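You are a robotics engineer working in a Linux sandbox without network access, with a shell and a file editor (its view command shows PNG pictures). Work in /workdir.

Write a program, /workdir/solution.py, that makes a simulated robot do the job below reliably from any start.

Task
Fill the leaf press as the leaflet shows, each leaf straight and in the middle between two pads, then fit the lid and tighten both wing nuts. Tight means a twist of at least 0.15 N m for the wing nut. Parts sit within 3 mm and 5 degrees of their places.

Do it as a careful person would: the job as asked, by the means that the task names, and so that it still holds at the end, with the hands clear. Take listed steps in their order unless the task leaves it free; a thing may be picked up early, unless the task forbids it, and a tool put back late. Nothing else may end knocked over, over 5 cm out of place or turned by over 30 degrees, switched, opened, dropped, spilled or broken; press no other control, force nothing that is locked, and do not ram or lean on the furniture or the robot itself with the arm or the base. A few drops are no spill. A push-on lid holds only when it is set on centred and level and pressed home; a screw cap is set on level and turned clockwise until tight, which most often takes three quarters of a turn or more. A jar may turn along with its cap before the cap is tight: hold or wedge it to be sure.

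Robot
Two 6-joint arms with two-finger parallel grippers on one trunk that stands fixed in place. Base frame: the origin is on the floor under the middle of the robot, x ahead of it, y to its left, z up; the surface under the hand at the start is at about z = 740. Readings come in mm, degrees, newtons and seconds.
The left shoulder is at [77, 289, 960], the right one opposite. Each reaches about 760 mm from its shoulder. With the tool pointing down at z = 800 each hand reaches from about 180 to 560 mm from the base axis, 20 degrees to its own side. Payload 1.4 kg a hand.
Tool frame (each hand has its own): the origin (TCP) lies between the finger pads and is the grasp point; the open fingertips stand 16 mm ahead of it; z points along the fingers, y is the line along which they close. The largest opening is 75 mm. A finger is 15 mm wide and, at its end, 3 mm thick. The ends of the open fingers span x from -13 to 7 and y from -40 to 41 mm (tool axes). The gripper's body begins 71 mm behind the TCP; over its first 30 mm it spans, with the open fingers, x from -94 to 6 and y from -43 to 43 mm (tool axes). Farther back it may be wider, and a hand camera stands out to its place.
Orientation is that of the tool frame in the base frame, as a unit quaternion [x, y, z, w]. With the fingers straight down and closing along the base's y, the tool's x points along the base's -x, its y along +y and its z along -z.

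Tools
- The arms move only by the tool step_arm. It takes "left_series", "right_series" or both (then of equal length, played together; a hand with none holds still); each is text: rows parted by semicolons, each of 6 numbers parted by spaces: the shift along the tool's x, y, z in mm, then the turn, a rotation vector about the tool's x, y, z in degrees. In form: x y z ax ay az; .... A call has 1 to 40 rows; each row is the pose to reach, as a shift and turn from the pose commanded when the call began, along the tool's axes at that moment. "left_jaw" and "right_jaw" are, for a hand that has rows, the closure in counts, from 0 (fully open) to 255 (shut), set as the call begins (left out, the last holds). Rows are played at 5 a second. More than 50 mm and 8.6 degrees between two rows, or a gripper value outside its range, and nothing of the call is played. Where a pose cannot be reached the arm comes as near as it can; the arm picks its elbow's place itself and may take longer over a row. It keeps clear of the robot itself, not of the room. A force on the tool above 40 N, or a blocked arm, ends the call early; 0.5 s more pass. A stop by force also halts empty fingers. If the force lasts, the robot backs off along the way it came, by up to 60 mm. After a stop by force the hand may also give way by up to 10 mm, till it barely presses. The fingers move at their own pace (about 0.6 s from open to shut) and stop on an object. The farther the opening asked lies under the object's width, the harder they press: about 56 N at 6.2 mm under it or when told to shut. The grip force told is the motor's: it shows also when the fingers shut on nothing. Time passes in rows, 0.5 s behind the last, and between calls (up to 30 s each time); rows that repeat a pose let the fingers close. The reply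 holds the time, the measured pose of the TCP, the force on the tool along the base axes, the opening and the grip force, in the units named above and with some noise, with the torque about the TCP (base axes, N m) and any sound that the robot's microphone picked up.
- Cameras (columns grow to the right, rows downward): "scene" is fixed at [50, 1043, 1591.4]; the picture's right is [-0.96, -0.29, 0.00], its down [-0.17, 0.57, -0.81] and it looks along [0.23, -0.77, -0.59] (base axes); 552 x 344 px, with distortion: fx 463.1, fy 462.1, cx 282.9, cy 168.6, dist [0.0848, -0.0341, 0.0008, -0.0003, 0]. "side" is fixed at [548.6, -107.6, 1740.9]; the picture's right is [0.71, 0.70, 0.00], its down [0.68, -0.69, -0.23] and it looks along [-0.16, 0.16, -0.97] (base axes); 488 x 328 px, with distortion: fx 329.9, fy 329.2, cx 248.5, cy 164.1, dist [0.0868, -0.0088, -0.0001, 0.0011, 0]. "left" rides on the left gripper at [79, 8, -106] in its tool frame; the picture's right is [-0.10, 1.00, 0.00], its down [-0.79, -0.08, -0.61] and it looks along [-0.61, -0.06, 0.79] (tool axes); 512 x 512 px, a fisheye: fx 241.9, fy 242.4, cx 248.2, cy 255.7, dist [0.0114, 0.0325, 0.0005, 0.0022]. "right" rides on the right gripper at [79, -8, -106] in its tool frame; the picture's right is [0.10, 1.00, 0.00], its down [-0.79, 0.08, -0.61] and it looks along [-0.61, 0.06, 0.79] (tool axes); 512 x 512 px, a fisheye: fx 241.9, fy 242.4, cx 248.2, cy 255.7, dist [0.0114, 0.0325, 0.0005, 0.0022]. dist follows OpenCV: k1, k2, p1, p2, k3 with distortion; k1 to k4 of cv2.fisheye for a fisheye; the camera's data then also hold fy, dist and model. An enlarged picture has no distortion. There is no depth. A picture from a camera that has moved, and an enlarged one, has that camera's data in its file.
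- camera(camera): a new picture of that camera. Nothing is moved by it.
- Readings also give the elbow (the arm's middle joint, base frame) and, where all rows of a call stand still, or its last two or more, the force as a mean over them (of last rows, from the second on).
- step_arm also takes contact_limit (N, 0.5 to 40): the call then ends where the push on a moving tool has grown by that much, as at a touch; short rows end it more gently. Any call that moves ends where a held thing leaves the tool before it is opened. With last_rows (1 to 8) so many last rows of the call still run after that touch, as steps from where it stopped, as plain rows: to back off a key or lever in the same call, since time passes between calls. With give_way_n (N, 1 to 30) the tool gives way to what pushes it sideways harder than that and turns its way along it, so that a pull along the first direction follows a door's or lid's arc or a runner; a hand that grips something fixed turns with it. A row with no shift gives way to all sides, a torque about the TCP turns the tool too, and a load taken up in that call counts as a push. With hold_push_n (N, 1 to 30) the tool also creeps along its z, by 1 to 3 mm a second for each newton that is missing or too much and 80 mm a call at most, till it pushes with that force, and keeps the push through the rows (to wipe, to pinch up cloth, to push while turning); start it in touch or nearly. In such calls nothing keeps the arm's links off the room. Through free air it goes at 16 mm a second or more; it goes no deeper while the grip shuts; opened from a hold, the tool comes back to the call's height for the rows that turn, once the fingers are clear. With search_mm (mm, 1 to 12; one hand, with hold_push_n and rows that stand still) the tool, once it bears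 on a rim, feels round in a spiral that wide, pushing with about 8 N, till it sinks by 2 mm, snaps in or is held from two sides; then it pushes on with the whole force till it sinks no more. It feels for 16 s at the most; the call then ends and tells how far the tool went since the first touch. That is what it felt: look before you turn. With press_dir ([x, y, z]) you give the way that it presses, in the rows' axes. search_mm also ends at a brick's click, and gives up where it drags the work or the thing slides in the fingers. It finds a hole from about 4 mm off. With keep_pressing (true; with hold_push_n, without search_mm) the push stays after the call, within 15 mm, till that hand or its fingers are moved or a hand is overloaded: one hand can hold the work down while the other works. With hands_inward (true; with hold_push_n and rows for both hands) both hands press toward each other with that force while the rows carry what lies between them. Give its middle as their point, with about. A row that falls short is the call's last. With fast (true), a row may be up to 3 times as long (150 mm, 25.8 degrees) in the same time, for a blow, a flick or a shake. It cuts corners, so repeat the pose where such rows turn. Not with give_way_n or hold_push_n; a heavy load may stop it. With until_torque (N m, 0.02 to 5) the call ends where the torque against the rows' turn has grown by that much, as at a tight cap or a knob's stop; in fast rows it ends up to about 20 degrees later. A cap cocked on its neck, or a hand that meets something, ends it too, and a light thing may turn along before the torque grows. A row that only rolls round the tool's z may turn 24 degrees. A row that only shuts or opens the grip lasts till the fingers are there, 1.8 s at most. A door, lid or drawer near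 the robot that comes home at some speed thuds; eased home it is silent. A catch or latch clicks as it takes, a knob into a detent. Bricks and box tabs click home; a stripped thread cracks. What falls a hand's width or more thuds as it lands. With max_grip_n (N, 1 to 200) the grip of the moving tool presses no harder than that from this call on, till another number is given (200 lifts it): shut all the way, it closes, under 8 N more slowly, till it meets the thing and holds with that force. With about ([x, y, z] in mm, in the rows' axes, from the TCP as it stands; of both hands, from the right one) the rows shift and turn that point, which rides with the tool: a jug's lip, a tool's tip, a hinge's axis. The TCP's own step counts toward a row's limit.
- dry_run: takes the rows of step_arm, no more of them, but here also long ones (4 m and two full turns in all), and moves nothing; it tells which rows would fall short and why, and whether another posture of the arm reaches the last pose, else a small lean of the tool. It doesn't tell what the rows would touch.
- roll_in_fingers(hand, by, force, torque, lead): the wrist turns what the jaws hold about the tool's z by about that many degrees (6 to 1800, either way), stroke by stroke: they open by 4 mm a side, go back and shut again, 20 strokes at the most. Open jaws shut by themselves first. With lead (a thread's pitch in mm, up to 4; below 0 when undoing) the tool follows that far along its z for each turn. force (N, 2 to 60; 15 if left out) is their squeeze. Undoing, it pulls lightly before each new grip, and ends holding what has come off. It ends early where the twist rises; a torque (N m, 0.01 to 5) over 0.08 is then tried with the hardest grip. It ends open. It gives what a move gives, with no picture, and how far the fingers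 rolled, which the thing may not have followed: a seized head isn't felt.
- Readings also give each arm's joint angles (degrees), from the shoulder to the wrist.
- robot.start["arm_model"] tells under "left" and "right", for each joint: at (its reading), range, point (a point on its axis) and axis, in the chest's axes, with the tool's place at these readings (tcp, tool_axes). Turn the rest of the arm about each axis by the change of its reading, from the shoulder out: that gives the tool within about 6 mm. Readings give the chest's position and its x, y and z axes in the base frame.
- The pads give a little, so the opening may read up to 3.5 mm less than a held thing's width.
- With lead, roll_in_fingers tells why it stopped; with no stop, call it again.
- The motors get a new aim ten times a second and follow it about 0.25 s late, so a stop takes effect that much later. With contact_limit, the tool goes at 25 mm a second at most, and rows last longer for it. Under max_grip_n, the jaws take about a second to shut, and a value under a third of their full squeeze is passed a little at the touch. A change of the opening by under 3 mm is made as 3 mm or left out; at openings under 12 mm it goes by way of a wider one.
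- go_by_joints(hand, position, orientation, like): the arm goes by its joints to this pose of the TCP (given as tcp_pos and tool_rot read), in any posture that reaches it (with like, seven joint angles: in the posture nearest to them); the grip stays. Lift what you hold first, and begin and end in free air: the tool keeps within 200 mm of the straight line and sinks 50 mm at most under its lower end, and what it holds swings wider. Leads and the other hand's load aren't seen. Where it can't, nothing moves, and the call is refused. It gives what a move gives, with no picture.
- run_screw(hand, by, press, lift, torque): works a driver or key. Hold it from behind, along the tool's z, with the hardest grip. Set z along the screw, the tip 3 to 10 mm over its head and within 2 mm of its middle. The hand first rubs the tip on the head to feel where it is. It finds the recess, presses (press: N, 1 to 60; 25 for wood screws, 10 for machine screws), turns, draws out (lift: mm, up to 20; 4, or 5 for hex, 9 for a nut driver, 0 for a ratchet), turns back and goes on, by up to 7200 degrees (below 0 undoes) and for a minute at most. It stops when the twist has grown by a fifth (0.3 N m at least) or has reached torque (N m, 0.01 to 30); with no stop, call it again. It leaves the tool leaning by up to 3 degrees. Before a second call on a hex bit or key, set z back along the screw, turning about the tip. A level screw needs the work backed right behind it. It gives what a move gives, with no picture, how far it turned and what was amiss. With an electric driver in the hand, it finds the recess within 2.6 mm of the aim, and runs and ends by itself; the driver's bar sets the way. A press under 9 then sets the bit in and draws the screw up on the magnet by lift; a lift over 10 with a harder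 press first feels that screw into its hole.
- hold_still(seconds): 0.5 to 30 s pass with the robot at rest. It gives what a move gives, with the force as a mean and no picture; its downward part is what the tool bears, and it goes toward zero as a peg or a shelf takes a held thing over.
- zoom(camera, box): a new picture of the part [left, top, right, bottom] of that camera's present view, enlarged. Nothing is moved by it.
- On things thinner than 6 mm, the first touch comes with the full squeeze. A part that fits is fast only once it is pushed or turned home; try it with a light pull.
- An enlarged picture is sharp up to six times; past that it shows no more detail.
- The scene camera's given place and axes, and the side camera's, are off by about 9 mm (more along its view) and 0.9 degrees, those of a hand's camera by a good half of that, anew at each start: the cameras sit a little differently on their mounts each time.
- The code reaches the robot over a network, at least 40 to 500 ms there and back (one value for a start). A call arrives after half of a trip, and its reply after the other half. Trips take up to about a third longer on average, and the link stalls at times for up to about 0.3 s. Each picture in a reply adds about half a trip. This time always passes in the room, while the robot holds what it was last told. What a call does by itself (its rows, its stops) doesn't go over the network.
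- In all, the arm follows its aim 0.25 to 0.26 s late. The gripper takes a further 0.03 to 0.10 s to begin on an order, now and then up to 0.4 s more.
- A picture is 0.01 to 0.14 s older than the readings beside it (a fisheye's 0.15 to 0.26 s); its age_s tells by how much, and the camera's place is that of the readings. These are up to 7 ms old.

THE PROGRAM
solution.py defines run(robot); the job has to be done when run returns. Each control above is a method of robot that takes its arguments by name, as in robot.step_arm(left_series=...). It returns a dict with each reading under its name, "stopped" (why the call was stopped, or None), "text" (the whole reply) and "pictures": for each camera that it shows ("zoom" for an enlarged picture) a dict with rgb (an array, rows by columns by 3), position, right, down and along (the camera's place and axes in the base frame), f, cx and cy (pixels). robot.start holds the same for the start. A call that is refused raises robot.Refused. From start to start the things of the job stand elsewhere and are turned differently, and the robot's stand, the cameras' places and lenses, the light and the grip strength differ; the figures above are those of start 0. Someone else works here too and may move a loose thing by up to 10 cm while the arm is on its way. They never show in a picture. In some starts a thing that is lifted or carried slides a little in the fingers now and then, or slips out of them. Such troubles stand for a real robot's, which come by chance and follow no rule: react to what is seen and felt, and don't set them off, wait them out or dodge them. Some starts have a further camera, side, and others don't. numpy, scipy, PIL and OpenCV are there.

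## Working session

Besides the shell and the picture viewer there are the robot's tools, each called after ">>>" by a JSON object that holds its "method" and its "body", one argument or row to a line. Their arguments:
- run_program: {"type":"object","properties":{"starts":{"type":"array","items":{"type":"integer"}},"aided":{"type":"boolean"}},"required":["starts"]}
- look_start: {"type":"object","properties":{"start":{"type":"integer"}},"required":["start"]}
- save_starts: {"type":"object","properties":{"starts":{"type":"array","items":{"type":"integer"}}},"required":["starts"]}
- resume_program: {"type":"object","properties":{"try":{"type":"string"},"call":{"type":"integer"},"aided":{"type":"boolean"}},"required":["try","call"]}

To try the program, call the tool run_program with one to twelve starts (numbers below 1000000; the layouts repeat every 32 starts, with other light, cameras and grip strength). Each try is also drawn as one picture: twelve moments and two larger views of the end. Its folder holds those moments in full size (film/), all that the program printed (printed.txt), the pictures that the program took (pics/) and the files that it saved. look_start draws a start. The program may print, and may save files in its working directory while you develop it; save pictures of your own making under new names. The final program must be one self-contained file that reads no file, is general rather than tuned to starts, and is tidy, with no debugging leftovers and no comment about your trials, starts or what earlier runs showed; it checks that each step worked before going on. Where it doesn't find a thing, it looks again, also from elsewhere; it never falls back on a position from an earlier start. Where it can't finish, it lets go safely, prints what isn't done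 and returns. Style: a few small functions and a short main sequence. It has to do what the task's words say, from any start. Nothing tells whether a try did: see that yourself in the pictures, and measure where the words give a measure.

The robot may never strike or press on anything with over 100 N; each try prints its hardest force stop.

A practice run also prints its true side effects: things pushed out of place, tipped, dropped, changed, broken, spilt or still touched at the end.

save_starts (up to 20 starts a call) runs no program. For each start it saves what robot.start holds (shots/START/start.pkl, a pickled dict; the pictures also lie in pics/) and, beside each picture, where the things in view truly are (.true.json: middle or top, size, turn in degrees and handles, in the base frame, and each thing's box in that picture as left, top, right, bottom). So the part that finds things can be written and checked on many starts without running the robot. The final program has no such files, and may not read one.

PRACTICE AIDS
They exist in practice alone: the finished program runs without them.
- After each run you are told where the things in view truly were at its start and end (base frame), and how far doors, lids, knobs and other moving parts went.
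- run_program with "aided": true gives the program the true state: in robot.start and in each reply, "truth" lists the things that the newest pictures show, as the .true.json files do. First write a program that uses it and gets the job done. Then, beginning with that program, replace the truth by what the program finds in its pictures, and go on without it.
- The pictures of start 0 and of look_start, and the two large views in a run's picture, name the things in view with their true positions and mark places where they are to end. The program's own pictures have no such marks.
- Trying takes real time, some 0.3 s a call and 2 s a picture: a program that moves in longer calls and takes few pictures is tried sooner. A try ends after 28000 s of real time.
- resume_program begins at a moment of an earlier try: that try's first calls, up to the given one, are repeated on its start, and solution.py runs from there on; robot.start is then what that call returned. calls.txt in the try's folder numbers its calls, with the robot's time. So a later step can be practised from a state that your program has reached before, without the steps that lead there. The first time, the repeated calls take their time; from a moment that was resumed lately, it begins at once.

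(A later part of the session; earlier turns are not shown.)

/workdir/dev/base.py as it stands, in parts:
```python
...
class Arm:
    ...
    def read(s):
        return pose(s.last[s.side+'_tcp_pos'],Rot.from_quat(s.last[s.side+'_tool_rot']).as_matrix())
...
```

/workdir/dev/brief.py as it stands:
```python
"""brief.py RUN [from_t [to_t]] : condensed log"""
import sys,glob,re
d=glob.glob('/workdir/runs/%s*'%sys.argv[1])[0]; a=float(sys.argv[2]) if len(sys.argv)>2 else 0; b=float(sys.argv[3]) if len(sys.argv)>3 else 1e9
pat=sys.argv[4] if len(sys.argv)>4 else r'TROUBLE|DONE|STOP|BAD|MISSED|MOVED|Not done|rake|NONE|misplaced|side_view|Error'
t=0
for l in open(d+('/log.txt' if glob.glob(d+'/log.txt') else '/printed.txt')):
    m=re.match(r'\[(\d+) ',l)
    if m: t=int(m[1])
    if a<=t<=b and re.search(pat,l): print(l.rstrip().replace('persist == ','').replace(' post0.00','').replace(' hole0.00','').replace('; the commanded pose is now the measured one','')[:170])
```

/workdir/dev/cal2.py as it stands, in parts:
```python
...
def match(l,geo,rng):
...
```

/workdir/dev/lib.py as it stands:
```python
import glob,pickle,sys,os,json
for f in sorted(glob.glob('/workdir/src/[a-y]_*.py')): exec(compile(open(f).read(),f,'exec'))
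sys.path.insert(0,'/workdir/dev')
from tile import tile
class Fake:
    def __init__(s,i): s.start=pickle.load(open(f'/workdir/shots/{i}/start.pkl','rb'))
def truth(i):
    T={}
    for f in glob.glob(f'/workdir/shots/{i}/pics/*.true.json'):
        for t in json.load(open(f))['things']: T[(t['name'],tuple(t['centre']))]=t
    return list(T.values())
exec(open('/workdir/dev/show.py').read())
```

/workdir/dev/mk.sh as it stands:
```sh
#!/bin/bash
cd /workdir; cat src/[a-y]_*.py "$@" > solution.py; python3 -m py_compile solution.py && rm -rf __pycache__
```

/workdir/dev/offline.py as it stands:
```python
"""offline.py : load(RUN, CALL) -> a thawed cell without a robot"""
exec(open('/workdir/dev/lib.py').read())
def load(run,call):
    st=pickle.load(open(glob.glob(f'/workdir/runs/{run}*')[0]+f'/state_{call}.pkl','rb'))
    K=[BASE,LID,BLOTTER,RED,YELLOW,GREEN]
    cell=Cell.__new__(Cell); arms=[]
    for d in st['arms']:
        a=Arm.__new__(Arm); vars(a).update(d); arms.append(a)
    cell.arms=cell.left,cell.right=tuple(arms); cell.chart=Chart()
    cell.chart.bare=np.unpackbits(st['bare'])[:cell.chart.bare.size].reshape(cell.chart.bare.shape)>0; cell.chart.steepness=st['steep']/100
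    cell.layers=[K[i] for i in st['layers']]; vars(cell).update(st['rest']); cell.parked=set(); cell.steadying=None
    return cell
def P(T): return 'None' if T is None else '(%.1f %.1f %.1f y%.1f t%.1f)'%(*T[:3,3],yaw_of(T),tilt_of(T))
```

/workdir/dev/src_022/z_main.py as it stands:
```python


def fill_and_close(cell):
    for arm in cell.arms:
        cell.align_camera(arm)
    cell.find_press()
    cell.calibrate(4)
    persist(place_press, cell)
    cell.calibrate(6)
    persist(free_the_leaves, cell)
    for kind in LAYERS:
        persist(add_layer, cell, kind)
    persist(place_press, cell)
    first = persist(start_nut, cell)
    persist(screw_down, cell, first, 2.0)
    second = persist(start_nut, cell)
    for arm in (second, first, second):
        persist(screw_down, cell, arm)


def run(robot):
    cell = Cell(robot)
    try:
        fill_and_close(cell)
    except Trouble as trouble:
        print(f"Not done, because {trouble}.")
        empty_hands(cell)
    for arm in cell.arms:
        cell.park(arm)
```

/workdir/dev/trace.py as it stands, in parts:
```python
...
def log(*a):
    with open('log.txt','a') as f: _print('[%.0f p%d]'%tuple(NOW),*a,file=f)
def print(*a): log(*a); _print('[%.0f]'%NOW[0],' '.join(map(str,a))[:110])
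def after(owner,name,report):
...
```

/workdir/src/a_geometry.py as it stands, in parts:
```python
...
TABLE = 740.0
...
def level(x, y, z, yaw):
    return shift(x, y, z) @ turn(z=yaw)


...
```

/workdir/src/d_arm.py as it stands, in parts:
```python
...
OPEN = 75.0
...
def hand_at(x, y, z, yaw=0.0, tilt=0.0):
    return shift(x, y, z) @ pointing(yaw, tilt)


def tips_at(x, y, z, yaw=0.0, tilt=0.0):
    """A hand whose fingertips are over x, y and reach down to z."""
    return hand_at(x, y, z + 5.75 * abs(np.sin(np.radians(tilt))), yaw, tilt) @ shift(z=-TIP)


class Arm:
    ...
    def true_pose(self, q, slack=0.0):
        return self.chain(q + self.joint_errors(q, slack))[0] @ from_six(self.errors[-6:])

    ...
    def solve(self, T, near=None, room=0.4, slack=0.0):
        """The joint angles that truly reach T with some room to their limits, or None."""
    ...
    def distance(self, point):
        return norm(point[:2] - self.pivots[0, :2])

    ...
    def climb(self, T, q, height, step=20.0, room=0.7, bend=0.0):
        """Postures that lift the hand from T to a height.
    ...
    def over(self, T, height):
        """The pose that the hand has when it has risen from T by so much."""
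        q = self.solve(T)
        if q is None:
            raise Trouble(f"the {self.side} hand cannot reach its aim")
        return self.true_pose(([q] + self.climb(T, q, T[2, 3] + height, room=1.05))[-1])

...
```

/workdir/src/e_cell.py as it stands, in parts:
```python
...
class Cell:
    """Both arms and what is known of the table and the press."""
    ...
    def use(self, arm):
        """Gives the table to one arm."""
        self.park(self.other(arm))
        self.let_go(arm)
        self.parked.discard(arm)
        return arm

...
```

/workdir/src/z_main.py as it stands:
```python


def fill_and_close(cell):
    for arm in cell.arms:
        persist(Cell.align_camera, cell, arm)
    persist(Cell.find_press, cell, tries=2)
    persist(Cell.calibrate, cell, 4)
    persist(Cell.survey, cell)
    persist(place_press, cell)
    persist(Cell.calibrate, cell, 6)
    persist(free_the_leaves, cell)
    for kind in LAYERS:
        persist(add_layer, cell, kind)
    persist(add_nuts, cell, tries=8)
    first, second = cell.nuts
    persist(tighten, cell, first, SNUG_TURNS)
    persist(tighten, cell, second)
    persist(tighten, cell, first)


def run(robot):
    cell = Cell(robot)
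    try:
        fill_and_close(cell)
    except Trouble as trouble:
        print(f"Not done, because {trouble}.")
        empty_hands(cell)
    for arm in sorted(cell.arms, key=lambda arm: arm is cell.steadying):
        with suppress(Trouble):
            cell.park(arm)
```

```bash
cd /workdir && python3 dev/brief.py 032_start24 700 1000 . | cut -c1-200; python3 dev/brief.py 032_start37 540 620 . | cut -c1-200
```

```text
[706 p113] rake pad (638.9 444.1 755.2 y87.3 t0.0) -> (555.6 448.3 759.8 y87.1 t0.0)
[709 p114] sight left pad (555.6 448.3 759.8 y87.1 t0.0) -> (545.2 443.6 754.6 y85.7 t0.0) s1.00 r0.05 hole1.00
[709 p114] plan_move pad (545.2 443.6 754.6 y85.7 t0.0) left at0 tilt0 -> (322.7 97.8 774.6 y-89.9 t0.0)
[718 p115] sight_press left (321.7 97.9 741.9 y90.3 t0.0) top(321.3 97.5 742.8 y90.3 t0.3) s0.99 bolts 0.90 tip0.89 off[-0.3  0.3  1.  -0. ]
[728 p116] sight left pad (545.2 443.6 754.6 y85.7 t0.0) -> (555.1 445.8 756.3 y85.4 t0.0) s1.00 r0.06 hole1.00
[738 p116] pick pad w55.6
[739 p117] measure_load [ 3.17  2.97 -0.55 -0.18  0.05 -0.43] w55.6 s0.98 r0.07 hole0.96
[747 p118] sight_press left (321.9 97.1 742.4 y89.9 t0.0) top(321.3 96.6 743.2 y90.1 t0.1) s1.00 bolts 0.96 tip0.94 off[-0.6  0.6  0.4  0.3]
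[747 p118] side_view_error [ 0.8  0.2 -0.5  0.4]
[750 p119] measure_load [ 0.05  0.05 -0.02 -0.06  0.01  0.02] w55.6 s0.96 r0.10 hole0.83
[762 p120] measure_load [ 0.01 -0.    0.04  0.07  0.02  0.  ] w55.6 s0.96 r0.10 hole0.83
[766 p121] sight_press left (321.3 98.4 742.7 y90.3 t0.0) top(321.3 98.4 744.1 y90.4 t1.1) s0.97 bolts 0.97 tip0.97 off[-0.2  0.   0.9  0.1]
[766 p121] misplaced pad OK [   0.06   -0.02  -30.07    1.71    0.44 -179.89] s0.97 r0.16
[766 p122]   T base [311.0, 111.0] y-87 | p(-0.1 -1.0 756 y0) RED(0.0 0.0 760 y0) p(0.0 0.0 763 y0) YEL(0.9 -1.1 766 y0) p(0.9 -1.1 769 y0) GRE(-0.1 -1.0 772 y0) p(0.9 -1
[766 p122] DONE add_layer pad call 361 cpu 31
[776 p124] sight right lid (588.0 -24.0 748.0 y96.0 t0.0) -> (586.5 -27.1 751.7 y95.4 t0.0) s1.00 r0.04 hole1.00
[776 p124] plan_move lid (586.5 -27.1 751.7 y95.4 t0.0) NONE
[776 p124] plan_move lid (586.5 -27.1 751.7 y95.4 t0.0) left at12 tilt-48 -> (450.0 -150.0 740.0 y180.0 t0.0)
[793 p124] travel left off [ 4.4 -0.6 10.8] q[ 20.  75.  28.  52.  49. -47.]
[793 p125] sight left lid (586.5 -27.1 751.7 y95.4 t0.0) -> (595.0 -33.4 757.3 y95.3 t0.0) s0.99 r0.07 hole0.92
[793 p125] pick lid MOVED
[796 p125] TROUBLE in travel : the left arm was stopped: the arm fell short
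[796 p125] Trying again, because the left arm was stopped: the arm fell short.
[807 p125] note left STOP stopped in row 19 (left hand): the arm was blocked
[807 p125] TROUBLE in travel : the left arm was stopped: stopped in row 19 (left hand): the arm was blocked
[807 p125] Trying again, because the left arm was stopped: stopped in row 19 (left hand): the arm was blocked.
[817 p127] sight right lid (586.0 -22.0 748.0 y96.0 t0.0) -> (585.7 -25.9 751.3 y95.6 t0.0) s1.00 r0.05 hole1.00
[817 p127] plan_move lid (585.7 -25.9 751.3 y95.6 t0.0) NONE
[817 p127] plan_move lid (585.7 -25.9 751.3 y95.6 t0.0) left at80 tilt-38 -> (450.0 -150.0 740.0 y180.0 t0.0)
[833 p127] travel left off [ 1.1 -2.4 10.2] q[ 17.  68.  38.  60.  55. -56.]
[833 p128] sight left lid (585.7 -25.9 751.3 y95.6 t0.0) -> (590.2 -30.6 755.2 y95.2 t0.0) s0.99 r0.07 hole0.96
[847 p128] pick lid w56.0
[849 p129] measure_load [-3.89 -0.63  1.1  -0.3   0.19  1.83] w56.0 s0.97 r0.08 hole0.75
[880 p130] sight right lid (450.0 -150.0 740.0 y180.0 t0.0) -> (455.6 -162.4 753.2 y-179.7 t0.0) s0.99 r0.09 hole0.96
[880 p130] plan_move lid (455.6 -162.4 753.2 y-179.7 t0.0) right at0 tilt0 -> (321.3 98.4 778.7 y-89.7 t0.0)
[887 p131] sight_press right (321.4 97.9 742.2 y90.3 t0.0) top(321.0 96.7 743.0 y90.5 t0.4) s1.00 bolts 0.99 tip1.00 off[-1.2  0.4  0.7  0.2]
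[893 p132] sight right lid (455.6 -162.4 753.2 y-179.7 t0.0) -> (455.8 -161.5 752.2 y-179.5 t0.0) s0.98 r0.08 hole0.92
[902 p132] pick lid w55.6
[904 p133] measure_load [ 0.43 -0.89  1.5  -0.06 -0.65  0.38] w55.6 s1.00 r0.08 hole1.00
[910 p134] sight_press right (321.5 98.0 742.2 y90.5 t0.0) top(321.8 96.7 742.6 y90.5 t0.3) s0.98 bolts 0.83 tip0.86 off[-1.3 -0.3  0.2  0.1]
[910 p134] side_view_error [-0.1  0.2 -0.  -0.1]
[913 p135] measure_load [ 0.11  0.22 -0.27  0.36  0.1  -0.05] w55.6 s0.96 r0.19 hole0.83
[930 p136] measure_load [-0.01 -0.03  0.11 -0.49  0.03 -0.01] w55.6 s0.94 r0.15 hole0.96
[935 p137] sight_press right (322.0 97.5 742.0 y90.1 t0.0) top(321.8 96.8 743.6 y90.3 t0.6) s1.00 bolts 0.65 tip1.00 off[-0.6  0.2  1.6  0.3]
[935 p137] misplaced lid OK [-0.02 -0.13 -0.33 -0.15 -0.2   0.24] s1.00 r0.06 hole0.25
[935 p138]   T base [310.0, 111.0] y-87 | p(-0.1 -1.0 756 y0) RED(0.0 0.0 760 y0) p(0.0 0.0 763 y0) YEL(1.0 -0.1 766 y0) p(1.0 -0.1 769 y0) GRE(0.0 0.0 772 y0) p(2.0 -0.1
[935 p138] DONE add_layer lid call 436 cpu 43
[946 p140] sight_nut left [491.87 211.55] -> (499.9 212.0 754.3 y-85.4 t116.0)
[952 p141] sight_nut left [490.91 211.29] -> (501.4 211.5 752.1 y-84.9 t115.9)
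[968 p141] grip_nut left rel0 tilt0 w14.0
[982 p142] sight_nut left [470.92 192.11] -> (471.5 194.4 750.9 y-11.2 t115.5)
[994 p143] sight_nut right [469.74 185.53] -> (471.6 192.5 751.9 y-10.9 t116.0)
[540 p111] sight left pad (222.0 410.0 748.0 y90.0 t0.0) -> None s0.46 r0.57 hole0.17
[540 p112] sight left pad (372.0 550.0 748.0 y0.0 t0.0) -> None s0.66 r0.42
[540 p113] sight left pad (582.0 404.0 748.0 y84.0 t0.0) -> (577.4 407.4 753.2 y86.0 t0.0) s0.97 r0.06 hole0.92
[540 p113] plan_move pad (577.4 407.4 753.2 y86.0 t0.0) left at0 tilt0 -> (329.4 79.2 773.3 y90.3 t0.0)
[551 p114] sight_press left (328.7 78.7 742.2 y89.9 t0.0) top(328.8 79.0 743.3 y89.7 t0.3) s0.99 bolts 0.94 tip1.00 off[ 0.2 -0.2  1.  -0.2]
[556 p115] sight left pad (577.4 407.4 753.2 y86.0 t0.0) -> (587.4 406.9 759.3 y86.3 t0.0) s0.96 r0.09 hole1.00
[568 p115] pick pad w55.5
[571 p116] measure_load [ 0.78  1.59  0.21 -0.88 -1.8  -0.42] w55.5 s0.97 r0.07 hole0.92
[574 p116] TROUBLE in travel : the left arm was stopped: the arm fell short
[574 p116] Trying again, because the left arm was stopped: the arm fell short.
[577 p116] TROUBLE in travel : the left arm was stopped: the arm fell short
[580 p116] TROUBLE in travel : the left arm was stopped: the arm fell short
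[583 p116] TROUBLE in travel : the left arm was stopped: the arm fell short
[596 p116] travel left off [-19.3  -5.2   5.4] q[-12.  52.  51.  65.  88.  -1.]
[596 p117] sight left pad (585.8 406.4 752.0 y86.3 t0.0) -> None s0.15 r0.86 hole0.17
[596 p119] sight left pad (552.0 406.0 748.0 y84.0 t0.0) -> (546.5 404.8 757.0 y86.1 t0.0) s0.99 r0.04 hole1.00
[596 p119] plan_move pad (546.5 404.8 757.0 y86.1 t0.0) left at0 tilt0 -> (328.7 78.7 773.7 y89.9 t0.0)
[607 p120] sight_press left (328.8 78.4 742.1 y89.9 t0.0) top(329.0 78.8 743.2 y89.7 t0.3) s0.99 bolts 0.90 tip0.97 off[ 0.4 -0.2  0.9 -0.2]
[613 p121] sight left pad (546.5 404.8 757.0 y86.1 t0.0) -> (544.8 402.3 755.3 y86.1 t0.0) s0.93 r0.12 hole0.96
```

```bash
cd /workdir && ls runs/032_start37/state_* runs/032_start24/state_*; cat > /tmp/o2.py <<'EOF'
exec(open('/workdir/dev/offline.py').read())
import re
calls=sorted(int(re.findall(r'state_(\d+)',f)[0]) for f in glob.glob('/workdir/runs/032_start37/state_*'))
print(calls)
c=load('032_start37',calls[-8]); print(len(c.layers))
arm=c.left
pose=level(587.4,406.9,759.3,86.3)
for flip in (0,180):
    H=pose@tips_at(0,0,-7,flip,0); q=arm.solve(H)
    if q is None: print(flip,None); continue
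    print(flip,q.round(1), arm.distance(H[:3,3]))
    ps=arm.climb(H,q,H[2,3]+28,step=8.0)
    for p in ps: print('  ',p.round(1),P(arm.true_pose(p)))
    T=arm.true_pose(ps[-1])
    for p in arm.climb(T,ps[-1],850,bend=35): print('  r',p.round(1),P(arm.true_pose(p)))
EOF
python3 /tmp/o2.py; python3 - <<'EOF'
import pickle
s=pickle.load(open('/workdir/shots/37/start.pkl','rb')); print(s['text'][:1500] if 'text' in s else s.keys()); print(s['arm_model']['left'])
EOF
```

```text
runs/032_start24/state_10.pkl
runs/032_start24/state_111.pkl
runs/032_start24/state_118.pkl
runs/032_start24/state_14.pkl
runs/032_start24/state_148.pkl
runs/032_start24/state_180.pkl
runs/032_start24/state_212.pkl
runs/032_start24/state_247.pkl
runs/032_start24/state_286.pkl
runs/032_start24/state_317.pkl
runs/032_start24/state_34.pkl
runs/032_start24/state_361.pkl
runs/032_start24/state_436.pkl
runs/032_start24/state_5.pkl
runs/032_start24/state_51.pkl
runs/032_start24/state_85.pkl
runs/032_start37/state_10.pkl
runs/032_start37/state_108.pkl
runs/032_start37/state_114.pkl
runs/032_start37/state_14.pkl
runs/032_start37/state_142.pkl
runs/032_start37/state_170.pkl
runs/032_start37/state_199.pkl
runs/032_start37/state_222.pkl
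runs/032_start37/state_255.pkl
runs/032_start37/state_280.pkl
runs/032_start37/state_34.pkl
runs/032_start37/state_342.pkl
runs/032_start37/state_396.pkl
runs/032_start37/state_485.pkl
runs/032_start37/state_5.pkl
runs/032_start37/state_51.pkl
runs/032_start37/state_566.pkl
runs/032_start37/state_682.pkl
runs/032_start37/state_711.pkl
runs/032_start37/state_82.pkl
[5, 10, 14, 34, 51, 82, 108, 114, 142, 170, 199, 222, 255, 280, 342, 396, 485, 566, 682, 711]
5
0 None
180 [  -7.1   77.4   29.    71.8   87.8 -101.6] 538.2178692319505
   [  -7.1   77.2   27.5   73.5   87.8 -101.6] (587.4 406.9 776.3 y86.3 t180.0)
   [  -7.1   77.3   25.6   75.4   87.8 -101.6] (587.4 406.9 784.3 y86.3 t180.0)
   [  -7.1   77.7   23.    77.7   87.8 -101.6] (587.4 406.9 792.3 y86.3 t180.0)
   [  -7.1   78.2   21.1   79.1   87.8 -101.6] (587.4 406.9 796.3 y86.3 t180.0)
  r [  -7.1   73.8   25.3   79.2   87.8 -101.6] (582.5 405.9 816.3 y86.3 t180.0)
  r [  -7.1   70.7   26.8   80.8   87.8 -101.5] (577.6 404.9 836.3 y86.3 t180.0)
  r [  -7.    69.1   26.8   82.4   87.8 -101.5] (574.2 404.2 850.0 y86.3 t180.0)
t: 0.0
left_tcp_pos: [250.3, 472.6, 1013.9]
left_tool_rot: [-0.001, 1.0, 0.008, 0.001]
left_ft_force: [-0.1, -0.6, 0.0]
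left_moment: [0.04, -0.03, 0.03]
left_gripper_width: 75.0
left_finger_force: 0.1
left_joint angles: [-35.9, 4.0, 0.0, 92.7, 82.7, 90.7, -35.8]
left_elbow: [91.1, 322.0, 1223.0]
right_tcp_pos: [323.9, -84.9, 958.4]
right_tool_rot: [-0.002, 1.0, -0.001, 0.003]
right_ft_force: [0.2, 0.7, -0.7]
right_moment: [0.0, -0.02, 0.02]
right_gripper_width: 75.0
right_finger_force: 0.0
right_joint angles: [35.1, 22.8, 0.0, 82.0, 74.9, 90.3, 34.9]
right_elbow: [160.0, -230.2, 1203.0]
chest position: [0.0, 0.1, 960.0]
chest axes: [[1.0, 0.0004, 0.0], [-0.0004, 1.0, 0.0], [0.0, 0.0, 1.0]]
{'at': [-35.92, 3.97, 0.0, 92.73, 82.69, 90.71, -35.8], 'range': [[-148.0, 173.0], [-88.0, 118.0], [0.0, 0.0], [2.0, 175.0], [-88.0, 88.0], [2.0, 178.0], [-118.0, 118.0]], 'point': [[60.0, 300.0, -40.9], [76.2, 311.7, 0.0], [76.2, 311.7, 0.0], [91.0, 322.4, 263.4], [293.7, 469.3, 294.4], [326.3, 492.9, 220.8], [294.4, 470.3, 185.1]], 'axis': [[0.0, 0.0, -1.0], [-0.5867, 0.8098, 0.0], [0.0, 0.0, 0.0], [-0.5867, 0.8098, 0.0], [-0.5867, 0.8098, 0.0], [0.8098, 0.5866, 0.0107], [-0.0014, -0.0163, 0.9999]], 'slides': [False, False, False, False, False, False, False], 'tcp': [250.6, 472.4, 54.0], 'tool_axes': [[-1.0, -0.0022, -0.0015], [-0.0022, 0.9999, 0.0163], [0.0014, 0.0163, -0.9999]]}
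```

```bash
cd /workdir && cat > /tmp/mkexp.py <<'EOF'
import pickle,base64,zlib,subprocess,sys,glob
states={}
for spec in sys.argv[2:]:
    run,call=spec.split('@')
    st=pickle.load(open(glob.glob(f'/workdir/runs/{run}*')[0]+f'/state_{call}.pkl','rb'))
    states[int(run.split('start')[1])]=[{k:a[k] for k in('errors','mount','rest_pose')} for a in st['arms']]+[st['rest']['press'],st['bare']]
b=base64.b64encode(zlib.compress(pickle.dumps(states))).decode()
open('/tmp/tail.py','w').write(open(sys.argv[1]).read()+f'''
import base64,zlib
def run(robot):
    S=pickle.loads(zlib.decompress(base64.b64decode("{b}")))
    cell=Cell(robot)
    k=min(S,key=lambda k:norm(S[k][0]['rest_pose']-cell.left.rest_pose))
    for a,d in zip(cell.arms,S[k]): a.errors,a.mount=d['errors'],d['mount']
    cell.press=S[k][2]; cell.chart.bare=np.unpackbits(S[k][3])[:cell.chart.bare.size].reshape(cell.chart.bare.shape)>0
    go(cell,k)
''')
subprocess.run(['/workdir/dev/mk.sh','dev/trace.py','src/z_main.py','/tmp/tail.py'])
EOF
cp /tmp/mkexp.py dev/mkexp.py
cat > /tmp/exp.py <<'EOF'
def _st(r,arm,path,**k):
    t=arm.reply['text']; L=[l for l in t.split('\n') if not re.match(r'(t|left_\w+|right_\w+|left_joint angles|right_joint angles|chest \w+):',l)]
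    return f'{arm.side} n{len(path)} behind {r:.1f} aim{arm.aim.round(1)} q{arm.q.round(1)} F{arm.force} | '+' / '.join(L)[:600]
after(Arm,'step',_st)
def attempt(f,*a,**k):
    try: f(*a,**k)
    except Trouble as e: log('X',e)
def go(cell,k):
    if k==37:
        arm=cell.use(cell.left)
        H=level(587.4,406.9,759.3+22,86.3)@tips_at(0,0,-7,180,0)
        attempt(arm.travel,arm.over(H,25),OPEN)
        attempt(arm.settle,H,within=1.2,tries=2)
        attempt(arm.rise,10)
        log(arm.robot.dry_run(left_series=';'.join(f'0 0 {-5*i} 0 0 0' for i in range(1,16)))['text'])
        for i in range(3): attempt(arm.travel,hand_at(340,150,840,0))
    if k==34:
        arm=cell.use(cell.right)
        H=level(325,49,TABLE+35,58)@tips_at(0,0,0,0,35)
        attempt(arm.travel,arm.over(H,25),OPEN)
        attempt(arm.settle,H,within=1.2,tries=2)
        attempt(arm.rise,30)
        attempt(arm.travel,hand_at(270,80,790,14,35))
        attempt(arm.travel,hand_at(270,80,790,14,35))
        arm=cell.use(cell.left)
        H=level(325,49,TABLE+35,249)@tips_at(0,0,0,0,35)
        attempt(arm.travel,arm.over(H,25),OPEN)
        attempt(arm.travel,hand_at(270,80,790,-6,35))
    if k==24:
        arm=cell.use(cell.left)
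        H=level(586.5,-27.1,751.7,95.4)@tips_at(0,0,-2,180,48)
        log(arm.solve(H))
        attempt(arm.travel,arm.over(H,50),OPEN)
        log(arm.robot.dry_run(left_series=';'.join(f'{-3.7*i} 0 {-3.3*i} 0 0 0' for i in range(1,16)))['text'])
        for i in range(3): attempt(cell.park,arm)
EOF
python3 dev/mkexp.py /tmp/exp.py 032_start37@280 032_start34@338 032_start24@361
```

```text
(no output)
```

>>> {"method": "run_program", "body": {
  "starts": [37,34,24],
  "aided": true
}}

```text
start 37: the program ran to its end; ended at 27 s after 16 calls; force stops 0; side effects: none; picture: runs/033_start37/film.png
truly, at the start (base frame, mm): press base middle [437.0, 189.0, 769.0], turned -1.0 degrees; blotting pad middle [337.0, 418.0, 754.0], turned -94.0 degrees; red oak leaf middle [451.0, -65.0, 753.0], turned -78.0 degrees; blotting pad middle [422.0, 412.0, 754.0], turned -94.0 degrees; yellow beech leaf middle [534.0, -47.0, 753.0], turned -78.0 degrees; blotting pad middle [507.0, 406.0, 754.0], turned -94.0 degrees; green salal leaf middle [368.0, -82.0, 753.0], turned -78.0 degrees; blotting pad middle [591.0, 400.0, 754.0], turned -94.0 degrees; press lid middle [607.0, -68.0, 757.0], turned 107.0 degrees; wing nut middle [618.0, 239.0, 746.0], turned 159.0 degrees; wing nut middle [506.0, 90.0, 750.0], turned -100.0 degrees; leaf rest middle [493.0, -56.0, 746.0], turned -78.0 degrees; pad rest middle [464.0, 409.0, 746.0], turned -94.0 degrees; oak tray middle [425.0, 690.0, 751.0], turned -90.0 degrees
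truly, at the end (base frame, mm): press base middle [437.0, 189.0, 769.0], turned -1.0 degrees; blotting pad middle [337.0, 418.0, 754.0], turned -94.0 degrees; red oak leaf middle [451.0, -65.0, 753.0], turned -78.0 degrees; blotting pad middle [422.0, 412.0, 754.0], turned -94.0 degrees; yellow beech leaf middle [534.0, -47.0, 753.0], turned -78.0 degrees; blotting pad middle [507.0, 406.0, 754.0], turned -94.0 degrees; green salal leaf middle [368.0, -82.0, 753.0], turned -78.0 degrees; blotting pad middle [575.0, 402.0, 754.0], turned -96.0 degrees; press lid middle [607.0, -68.0, 757.0], turned 107.0 degrees; wing nut middle [618.0, 239.0, 746.0], turned 159.0 degrees; wing nut middle [506.0, 90.0, 750.0], turned -100.0 degrees; pad rest middle [464.0, 409.0, 746.0], turned -94.0 degrees; leaf press leaflet middle [779.0, 253.0, 873.0], turned -97.0 degrees; twin vase middle [607.0, 700.0, 789.0], turned -90.0 degrees; blue t-shirt middle [548.0, -469.0, 742.0], its own corners (two of the hem, then the upper outer ends) [[296.0, -336.0, 742.0], [342.0, -666.0, 742.0], [697.0, -703.0, 743.0], [627.0, -203.0, 743.0]], the middle of its top edge [749.0, -441.0, 742.0], 100% lying open; oak tray middle [425.0, 690.0, 751.0], turned -90.0 degrees

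start 34: the program ran to its end; ended at 43 s after 17 calls; force stops 0; side effects: none; picture: runs/033_start34/film.png
truly, at the start (base frame, mm): press base middle [387.0, -18.0, 769.0], turned 107.0 degrees; blotting pad middle [365.0, 236.0, 754.0], turned -85.0 degrees; red oak leaf middle [381.0, -215.0, 753.0], turned -103.0 degrees; blotting pad middle [449.0, 244.0, 754.0], turned -85.0 degrees; yellow beech leaf middle [464.0, -234.0, 753.0], turned -103.0 degrees; blotting pad middle [534.0, 252.0, 754.0], turned -85.0 degrees; green salal leaf middle [298.0, -196.0, 753.0], turned -103.0 degrees; blotting pad middle [619.0, 260.0, 754.0], turned -85.0 degrees; press lid middle [547.0, -253.0, 758.0], turned -103.0 degrees; wing nut middle [566.0, 43.0, 746.0], turned 126.0 degrees; wing nut middle [556.0, -32.0, 750.0], turned -70.0 degrees; leaf rest middle [423.0, -225.0, 746.0], turned -103.0 degrees; oak tray middle [375.0, 540.0, 751.0], turned -90.0 degrees; pad rest middle [492.0, 248.0, 746.0], turned -85.0 degrees; twin vase middle [557.0, 550.0, 789.0], turned -90.0 degrees; blue t-shirt middle [498.0, -619.0, 742.0], its own corners (two of the hem, then the upper outer ends) [[246.0, -486.0, 742.0], [292.0, -816.0, 742.0], [647.0, -853.0, 743.0], [577.0, -353.0, 743.0]], the middle of its top edge [699.0, -591.0, 742.0], 100% lying open
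truly, at the end (base frame, mm): press base middle [387.0, -18.0, 769.0], turned 107.0 degrees; blotting pad middle [365.0, 236.0, 754.0], turned -85.0 degrees; red oak leaf middle [381.0, -215.0, 753.0], turned -103.0 degrees; blotting pad middle [449.0, 244.0, 754.0], turned -85.0 degrees; yellow beech leaf middle [464.0, -234.0, 753.0], turned -103.0 degrees; blotting pad middle [534.0, 252.0, 754.0], turned -85.0 degrees; green salal leaf middle [298.0, -196.0, 753.0], turned -103.0 degrees; blotting pad middle [619.0, 260.0, 754.0], turned -85.0 degrees; press lid middle [547.0, -253.0, 758.0], turned -103.0 degrees; wing nut middle [566.0, 43.0, 746.0], turned 126.0 degrees; wing nut middle [556.0, -32.0, 750.0], turned -70.0 degrees; leaf rest middle [423.0, -225.0, 746.0], turned -103.0 degrees; pad rest middle [492.0, 248.0, 746.0], turned -85.0 degrees; blue t-shirt middle [498.0, -619.0, 742.0], its own corners (two of the hem, then the upper outer ends) [[246.0, -486.0, 742.0], [292.0, -816.0, 742.0], [647.0, -853.0, 743.0], [577.0, -353.0, 743.0]], the middle of its top edge [699.0, -591.0, 742.0], 100% lying open

start 24: the program ran to its end; ended at 24 s after 10 calls; force stops 0; side effects: none; picture: runs/033_start24/film.png
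truly, at the start (base frame, mm): press base middle [452.0, 165.0, 769.0], turned -163.0 degrees; blotting pad middle [357.0, 470.0, 754.0], turned -90.0 degrees; red oak leaf middle [412.0, -26.0, 753.0], turned -82.0 degrees; blotting pad middle [442.0, 470.0, 754.0], turned -90.0 degrees; yellow beech leaf middle [497.0, -14.0, 753.0], turned -82.0 degrees; blotting pad middle [527.0, 470.0, 754.0], turned -90.0 degrees; green salal leaf middle [328.0, -38.0, 753.0], turned -82.0 degrees; blotting pad middle [612.0, 471.0, 754.0], turned -90.0 degrees; press lid middle [581.0, -2.0, 758.0], turned -82.0 degrees; wing nut middle [495.0, 281.0, 746.0], turned -60.0 degrees; wing nut middle [591.0, 142.0, 750.0], turned -53.0 degrees; leaf rest middle [454.0, -20.0, 746.0], turned -82.0 degrees; pad rest middle [484.0, 470.0, 746.0], turned -90.0 degrees; oak tray middle [425.0, 740.0, 751.0], turned -90.0 degrees
truly, at the end (base frame, mm): press base middle [452.0, 165.0, 769.0], turned -163.0 degrees; blotting pad middle [357.0, 470.0, 754.0], turned -90.0 degrees; red oak leaf middle [412.0, -26.0, 753.0], turned -82.0 degrees; blotting pad middle [442.0, 470.0, 754.0], turned -90.0 degrees; yellow beech leaf middle [497.0, -14.0, 753.0], turned -82.0 degrees; blotting pad middle [527.0, 470.0, 754.0], turned -90.0 degrees; green salal leaf middle [328.0, -38.0, 753.0], turned -82.0 degrees; blotting pad middle [612.0, 471.0, 754.0], turned -90.0 degrees; press lid middle [581.0, -2.0, 758.0], turned -82.0 degrees; wing nut middle [495.0, 281.0, 746.0], turned -60.0 degrees; wing nut middle [591.0, 142.0, 750.0], turned -53.0 degrees; pad rest middle [484.0, 470.0, 746.0], turned -90.0 degrees; blue t-shirt middle [548.0, -419.0, 742.0], its own corners (two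 of the hem, then the upper outer ends) [[296.0, -286.0, 742.0], [342.0, -616.0, 742.0], [697.0, -653.0, 743.0], [627.0, -153.0, 743.0]], the middle of its top edge [749.0, -391.0, 742.0], 100% lying open; oak tray middle [425.0, 740.0, 751.0], turned -90.0 degrees; leaf rest middle [454.0, -20.0, 746.0], turned -82.0 degrees
```

```bash
cd /workdir && for s in 37 34 24; do echo == $s; cut -c1-420 runs/033_start$s/log.txt; done
```

```text
== 37
[3 p0] step right n13 behind 1.2 aim[-22.2   6.2 108.9  63.7  87.8  -6.8] q[-22.3   5.8 109.3  63.5  88.   -6.7] F[1.3 0.2 0.1] | left_mean force: [0.39, 0.08, -0.02] / right_mean force: [1.3, -0.51, 0.23] / right joints allow a turn about the tool's z of: [130.0, -110.0]
[7 p0] step left n16 behind 8.5 aim[  -7.1   73.7   25.7   78.9   87.8 -101.6] q[  -7.2   73.6   26.3   76.6   87.8 -101.7] F[-4.2  0.5  0.3] | left joints allow a turn about the tool's z of: [10.0, 0.0]
[9 p0] step left n3 behind 11.0 aim[  -7.1   73.7   25.7   78.9   87.8 -101.6] q[  -7.2   73.2   26.7   76.    87.8 -101.7] F[-3.2 -1.1 -0.6] | left_mean force: [-3.31, -0.62, -0.17] / right_mean force: [0.81, -0.31, 0.17] / left joints allow a turn about the tool's z of: [10.0, 0.0]
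[9 p0] travel left off [9.3 2.9 0.7] q[  -7.   73.   27.   76.   88. -102.]
[11 p0] step left n10 behind 2.8 aim[  -7.    77.6   23.7   77.1   87.8 -101.6] q[  -6.9   77.4   24.6   76.7   88.  -101.5] F[ 1.9  0.3 -0.9] | left joints allow a turn about the tool's z of: [10.0, 0.0]
[14 p0] step left n9 behind 5.7 aim[  -7.    77.6   23.7   77.1   87.8 -101.6] q[  -6.9   77.4   24.9   75.1   88.3 -101.7] F[-0.7 -0.3 -1.3] | left joints allow a turn about the tool's z of: [10.0, 0.0]
[15 p0] step left n2 behind 9.8 aim[  -7.    78.3   20.8   78.3   88.3 -101.7] q[  -7.1   76.4   26.9   73.4   87.9 -101.6] F[-16.2  -3.6   1. ] | left joints allow a turn about the tool's z of: [10.0, 0.0]
[16 p0] step left n3 behind 16.9 aim[  -7.    78.3   20.8   78.3   88.3 -101.7] q[  -7.1   76.3   28.5   73.3   88.  -101.6] F[-21.8  -1.8  -0.4] | left_mean force: [-21.8, -2.85, -0.44] / right_mean force: [0.74, -0.01, 0.06] / left joints allow a turn about the tool's z of: [10.0, 0.0]
[16 p0] left hand would fall short: row 4, 5, 6, 7, 8, 9, 10, 11, 12, 13, 14, 15 (row 4: joint 4 at its end (1 is at the shoulder); short by 6.0 mm and 0.0 degrees; no clear posture reaches the last pose from here; it does with the tool turned by [10.0, -11.0, 0.0] degrees about the base axes)
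[18 p0] step left n4 behind 65.9 aim[  -7.    69.7   26.9   81.6   88.  -101.5] q[  -7.1   76.    29.1   73.    88.  -101.6] F[-20.8  -3.4   1.8] | left hand out of reach, approached as far as the arm can: row 1 (row 1: the arm can't take that pose from this posture; short by 15.0 mm and 0.0 degrees) / left joints allow a turn about the tool's z of: [10.0, 0.0]
[19 p0] step left n3 behind 66.2 aim[  -7.    69.7   26.9   81.6   88.  -101.5] q[  -7.1   75.8   29.5   72.7   88.1 -101.7] F[-25.7  -4.2   0.2] | left_mean force: [-26.15, -3.41, 0.95] / right_mean force: [0.49, -0.39, 0.09] / left joints allow a turn about the tool's z of: [10.0, 0.0]
[19 p0] TROUBLE in travel : the left arm was stopped: the arm fell short
[19 p0] X the left arm was stopped: the arm fell short
[20 p0] step left n4 behind 65.8 aim[  -7.    69.1   28.    81.    88.1 -101.6] q[  -7.1   77.3   26.4   74.6   88.  -101.6] F[-23.5  -2.3  -1.2] | left hand out of reach, approached as far as the arm can: row 2 (row 2: joint 4 at its end (1 is at the shoulder); short by 24.0 mm and 0.0 degrees) / left joints allow a turn about the tool's z of: [10.0, 0.0]
[22 p0] step left n3 behind 65.0 aim[  -7.    69.1   28.    81.    88.1 -101.6] q[  -7.1   77.6   25.7   75.    88.1 -101.5] F[-21.9  -2.5  -0.5] | left_mean force: [-21.27, -2.88, -0.88] / right_mean force: [0.77, -0.22, 0.22] / left joints allow a turn about the tool's z of: [10.0, 0.0]
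[22 p0] TROUBLE in travel : the left arm was stopped: the arm fell short
[22 p0] X the left arm was stopped: the arm fell short
[23 p0] step left n4 behind 78.3 aim[  -7.    70.8   24.8   82.6   88.1 -101.4] q[  -7.1   80.3   23.3   77.8   88.  -101.6] F[-17.7  -2.6  -2.9] | left hand out of reach, approached as far as the arm can: row 1 (row 1: joint 4 at its end (1 is at the shoulder); short by 9.0 mm and 0.0 degrees) / left joints allow a turn about the tool's z of: [10.0, 0.0]
[24 p0] step left n3 behind 37.2 aim[  -7.    70.8   24.8   82.6   88.1 -101.4] q[  -7.1   79.1   15.6   81.7   88.  -101.6] F[ 0.8 -0.2 -1.1] | left_mean force: [-3.03, -0.41, -1.8] / right_mean force: [0.72, -0.25, -0.02] / left joints allow a turn about the tool's z of: [10.0, 0.0]
[25 p0] step left n3 behind 35.4 aim[  -7.    70.8   24.8   82.6   88.1 -101.4] q[  -7.1   79.4   14.3   82.1   88.  -101.6] F[ 0.7 -0.5 -1.4] | left_mean force: [0.53, -0.1, -1.87] / right_mean force: [0.9, -0.16, 0.12] / left joints allow a turn about the tool's z of: [10.0, 0.0]
[27 p0] step left n3 behind 35.3 aim[  -7.    70.8   24.8   82.6   88.1 -101.4] q[  -7.1   79.4   14.2   82.1   88.  -101.6] F[ 1.  -0.2 -1.9] | left_mean force: [0.51, 0.01, -1.39] / right_mean force: [0.3, -0.25, 0.16] / left joints allow a turn about the tool's z of: [10.0, 0.0]
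[27 p0] TROUBLE in travel : the left arm was stopped: the arm fell short
[27 p0] X the left arm was stopped: the arm fell short
== 34
[2 p0] step left n5 behind 3.5 aim[-23.2   6.  109.9  62.5  90.4  -7.2] q[-22.7   6.  109.4  62.7  90.3  -7.1] F[ 1.  -0.6 -0.3] | left_mean force: [0.69, 0.25, 0.3] / right_mean force: [-0.18, 0.02, -0.08] / left joints allow a turn about the tool's z of: [110.0, -130.0]
[6 p0] step right n16 behind 3.1 aim[ 52.9  24.7 118.1  -1.7  86.5  -3.6] q[ 53.3  24.6 118.1  -1.6  86.6  -3.2] F[ 0.1 -0.3  0. ] | right joints allow a turn about the tool's z of: [120.0, -110.0]
[9 p0] step right n10 behind 3.7 aim[ 53.1  28.5 119.6  -6.9  86.5  -3.6] q[ 52.7  28.7 119.6  -6.9  86.4  -3.9] F[-0.1  0.1  0.6] | right joints allow a turn about the tool's z of: [120.0, -110.0]
[12 p0] step right n9 behind 1.2 aim[ 53.1  28.5 119.6  -6.9  86.5  -3.6] q[ 52.9  28.4 119.7  -6.9  86.4  -3.8] F[ 0.7 -0.8 -0.4] | right joints allow a turn about the tool's z of: [120.0, -110.0]
[14 p0] step right n4 behind 2.8 aim[ 52.8  23.9 117.8  -0.6  86.4  -3.8] q[ 52.7  24.5 117.5  -0.9  86.4  -3.8] F[-0.2 -0.4 -0.4] | right joints allow a turn about the tool's z of: [120.0, -110.0]
[15 p0] step right n2 behind 2.3 aim[ 52.7  21.2 115.3   4.4  86.4  -3.8] q[ 52.6  21.2 115.9   4.   86.3  -3.7] F[-0.7 -0.3 -0.4] | right joints allow a turn about the tool's z of: [120.0, -110.0]
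[18 p0] step right n11 behind 36.3 aim[ 68.4  34.4 107.5  11.7 117.4  49.5] q[ 68.3  29.6 105.5  18.3 117.1  49.2] F[0.3 1.4 0.4] | right hand out of reach, approached as far as the arm can: row 9 (row 9: the arm would meet the robot's body; short by 15.0 mm and 0.0 degrees) / right joints allow a turn about the tool's z of: [60.0, -80.0]
[19 p0] step right n3 behind 36.1 aim[ 68.4  34.4 107.5  11.7 117.4  49.5] q[ 68.3  29.7 105.4  18.5 117.2  49.3] F[-0.8 -0.6  0.2] | left_mean force: [0.39, -0.12, 0.32] / right_mean force: [-0.09, 0.25, 0.35] / right joints allow a turn about the tool's z of: [60.0, -80.0]
[19 p0] TROUBLE in travel : the right arm was stopped: the arm fell short
[19 p0] X the right arm was stopped: the arm fell short
[20 p0] step right n1 behind 0.7 aim[ 68.2  27.6 103.7  22.2 117.2  49.3] q[ 68.2  27.7 103.8  22.1 117.2  49.4] F[-1.1 -0.2 -0.8] | right joints allow a turn about the tool's z of: [60.0, -90.0]
[22 p0] step right n5 behind 36.9 aim[ 68.4  34.4 107.5  11.7 117.4  49.5] q[ 68.5  29.7 105.2  18.5 117.6  49.7] F[0.1 0.2 0.9] | right hand out of reach, approached as far as the arm can: row 3 (row 3: the arm would meet the robot's body; short by 17.0 mm and 0.0 degrees) / right joints allow a turn about the tool's z of: [60.0, -80.0]
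[24 p0] step right n3 behind 36.8 aim[ 68.4  34.4 107.5  11.7 117.4  49.5] q[ 68.5  29.7 105.2  18.5 117.5  49.6] F[ 0.  -0.1  1. ] | left_mean force: [0.39, 0.06, 0.43] / right_mean force: [0.17, 0.14, 0.27] / right joints allow a turn about the tool's z of: [60.0, -80.0]
[24 p0] TROUBLE in travel : the right arm was stopped: the arm fell short
[24 p0] X the right arm was stopped: the arm fell short
[25 p0] step right n1 behind 3.0 aim[ 68.4  27.8 103.5  22.2 117.5  49.6] q[ 68.   28.  102.8  22.7 117.5  49.5] F[ 0.8  2.  -0.2] | right joints allow a turn about the tool's z of: [60.0, -100.0]
[30 p0] step right n22 behind 2.6 aim[-20.7   5.6 109.8  60.6  90.   -5.7] q[-20.9   5.4 109.8  60.9  90.4  -5.9] F[1.4 0.6 0.6] | left_mean force: [0.09, 0.09, 0.22] / right_mean force: [1.18, -0.51, 0.09] / right joints allow a turn about the tool's z of: [130.0, -110.0]
[36 p0] step left n21 behind 3.4 aim[ 32.2  24.6 115.2  30.1  55.4 -75.6] q[ 32.   24.1 116.1  29.8  55.  -75.3] F[-0.3 -1.2  1.2] | left joints allow a turn about the tool's z of: [40.0, -200.0]
[37 p0] step left n2 behind 2.0 aim[ 31.9  20.6 113.5  35.9  55.  -75.3] q[ 32.3  20.5 113.7  35.3  55.2 -74.9] F[ 0.3 -0.2 -0.6] | left joints allow a turn about the tool's z of: [40.0, -200.0]
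[42 p0] step left n21 behind 36.6 aim[ 54.4  12.3 143.5  -2.2 116.3  43.1] q[ 54.5   4.9 140.4   8.5 116.4  43. ] F[0.4 1.3 0.2] | left hand out of reach, approached as far as the arm can: row 19 (row 19: the arm would meet the robot's body; short by 18.0 mm and 0.0 degrees) / left joints allow a turn about the tool's z of: [100.0, -70.0]
[43 p0] step left n3 behind 36.5 aim[ 54.4  12.3 143.5  -2.2 116.3  43.1] q[ 54.5   4.9 140.5   8.5 116.4  43. ] F[-0.4 -0.6  0.5] | left_mean force: [-0.16, 0.27, 0.38] / right_mean force: [0.48, 0.19, 0.17] / left joints allow a turn about the tool's z of: [100.0, -70.0]
[43 p0] TROUBLE in travel : the left arm was stopped: the arm fell short
[43 p0] X the left arm was stopped: the arm fell short
== 24
[3 p0] step right n13 behind 1.4 aim[-19.6   5.3 110.2  61.4  90.9  -3.3] q[-19.8   5.2 110.4  61.4  91.   -3.6] F[-0.4  0.1 -0.1] | left_mean force: [0.18, 0.07, -0.11] / right_mean force: [0.12, -0.02, -0.1] / right joints allow a turn about the tool's z of: [130.0, -120.0]
[3 p0] [ 20.25  78.7   35.16  43.31  48.56 -47.4 ]
[9 p0] step left n25 behind 16.6 aim[ 20.3  75.6  30.   51.7  48.6 -47.4] q[ 20.2  75.6  27.2  52.6  48.4 -47.7] F[ 1.4 -0.1  0.8] | left joints allow a turn about the tool's z of: [70.0, 0.0]
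[11 p0] step left n3 behind 9.4 aim[ 20.3  75.6  30.   51.7  48.6 -47.4] q[ 20.3  74.6  30.5  50.9  48.5 -47.6] F[-3.7  0.2  0.4] | left_mean force: [-2.47, 0.68, 0.1] / right_mean force: [0.27, -0.07, -0.08] / left joints allow a turn about the tool's z of: [70.0, 0.0]
[12 p0] step left n3 behind 9.5 aim[ 20.3  75.6  30.   51.7  48.6 -47.4] q[ 20.3  74.7  30.3  51.   48.5 -47.6] F[-2.7  0.7 -0.1] | left_mean force: [-2.26, 0.53, 0.2] / right_mean force: [0.13, 0.04, -0.16] / left joints allow a turn about the tool's z of: [70.0, 0.0]
[12 p0] travel left off [ 3.4 -1.   8.7] q[ 20.  75.  30.  51.  48. -48.]
[12 p0] left hand would fall short: row 7, 8, 9, 10, 11, 12, 13, 14, 15 (row 7: the arm can't take that pose from this posture; short by 6.0 mm and 0.0 degrees; no clear posture reaches the last pose from here; it does with the tool turned by [3.0, -10.0, 11.0] degrees about the base axes)
[14 p0] step left n2 behind 18.9 aim[ 20.2  75.1  24.5  56.5  48.4 -47.6] q[ 20.1  76.9  23.7  58.4  48.5 -47.5] F[ 3.3 -2.  -0.2] | left joints allow a turn about the tool's z of: [70.0, 0.0]
[16 p0] step left n3 behind 24.1 aim[ 20.2  75.1  24.5  56.5  48.4 -47.6] q[ 20.1  77.6  23.7  58.   48.4 -47.6] F[ 1.3 -1.7  0.1] | left_mean force: [2.9, -0.95, -0.9] / right_mean force: [0.2, 0.08, -0.08] / left joints allow a turn about the tool's z of: [70.0, 0.0]
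[20 p0] step left n19 behind 12.6 aim[-25.3   5.9 110.7  68.6  89.8  -3.8] q[-24.7   6.3 111.7  69.9  90.7  -2.9] F[-1.  -0.8 -2.1] | left_mean force: [0.12, 0.18, -0.51] / right_mean force: [0.44, -0.1, 0.24] / left joints allow a turn about the tool's z of: [120.0, -130.0]
[22 p0] step left n3 behind 9.4 aim[-25.3   5.9 110.7  68.6  89.8  -3.8] q[-24.6   6.2 111.4  69.7  90.7  -2.9] F[-0.2 -1.  -1.1] | left_mean force: [-0.42, -0.19, -0.94] / right_mean force: [0.24, -0.17, 0.0] / left joints allow a turn about the tool's z of: [120.0, -130.0]
[23 p0] step left n3 behind 9.2 aim[-25.3   5.9 110.7  68.6  89.8  -3.8] q[-24.7   6.2 111.3  69.7  90.7  -2.9] F[-0.7 -0.3 -1. ] | left_mean force: [-0.68, -0.55, -0.67] / right_mean force: [0.38, 0.09, 0.15] / left joints allow a turn about the tool's z of: [120.0, -130.0]
[23 p0] travel left off [-7.2 -3.3 -2.7] q[-25.   6. 111.  70.  91.  -3.]
```

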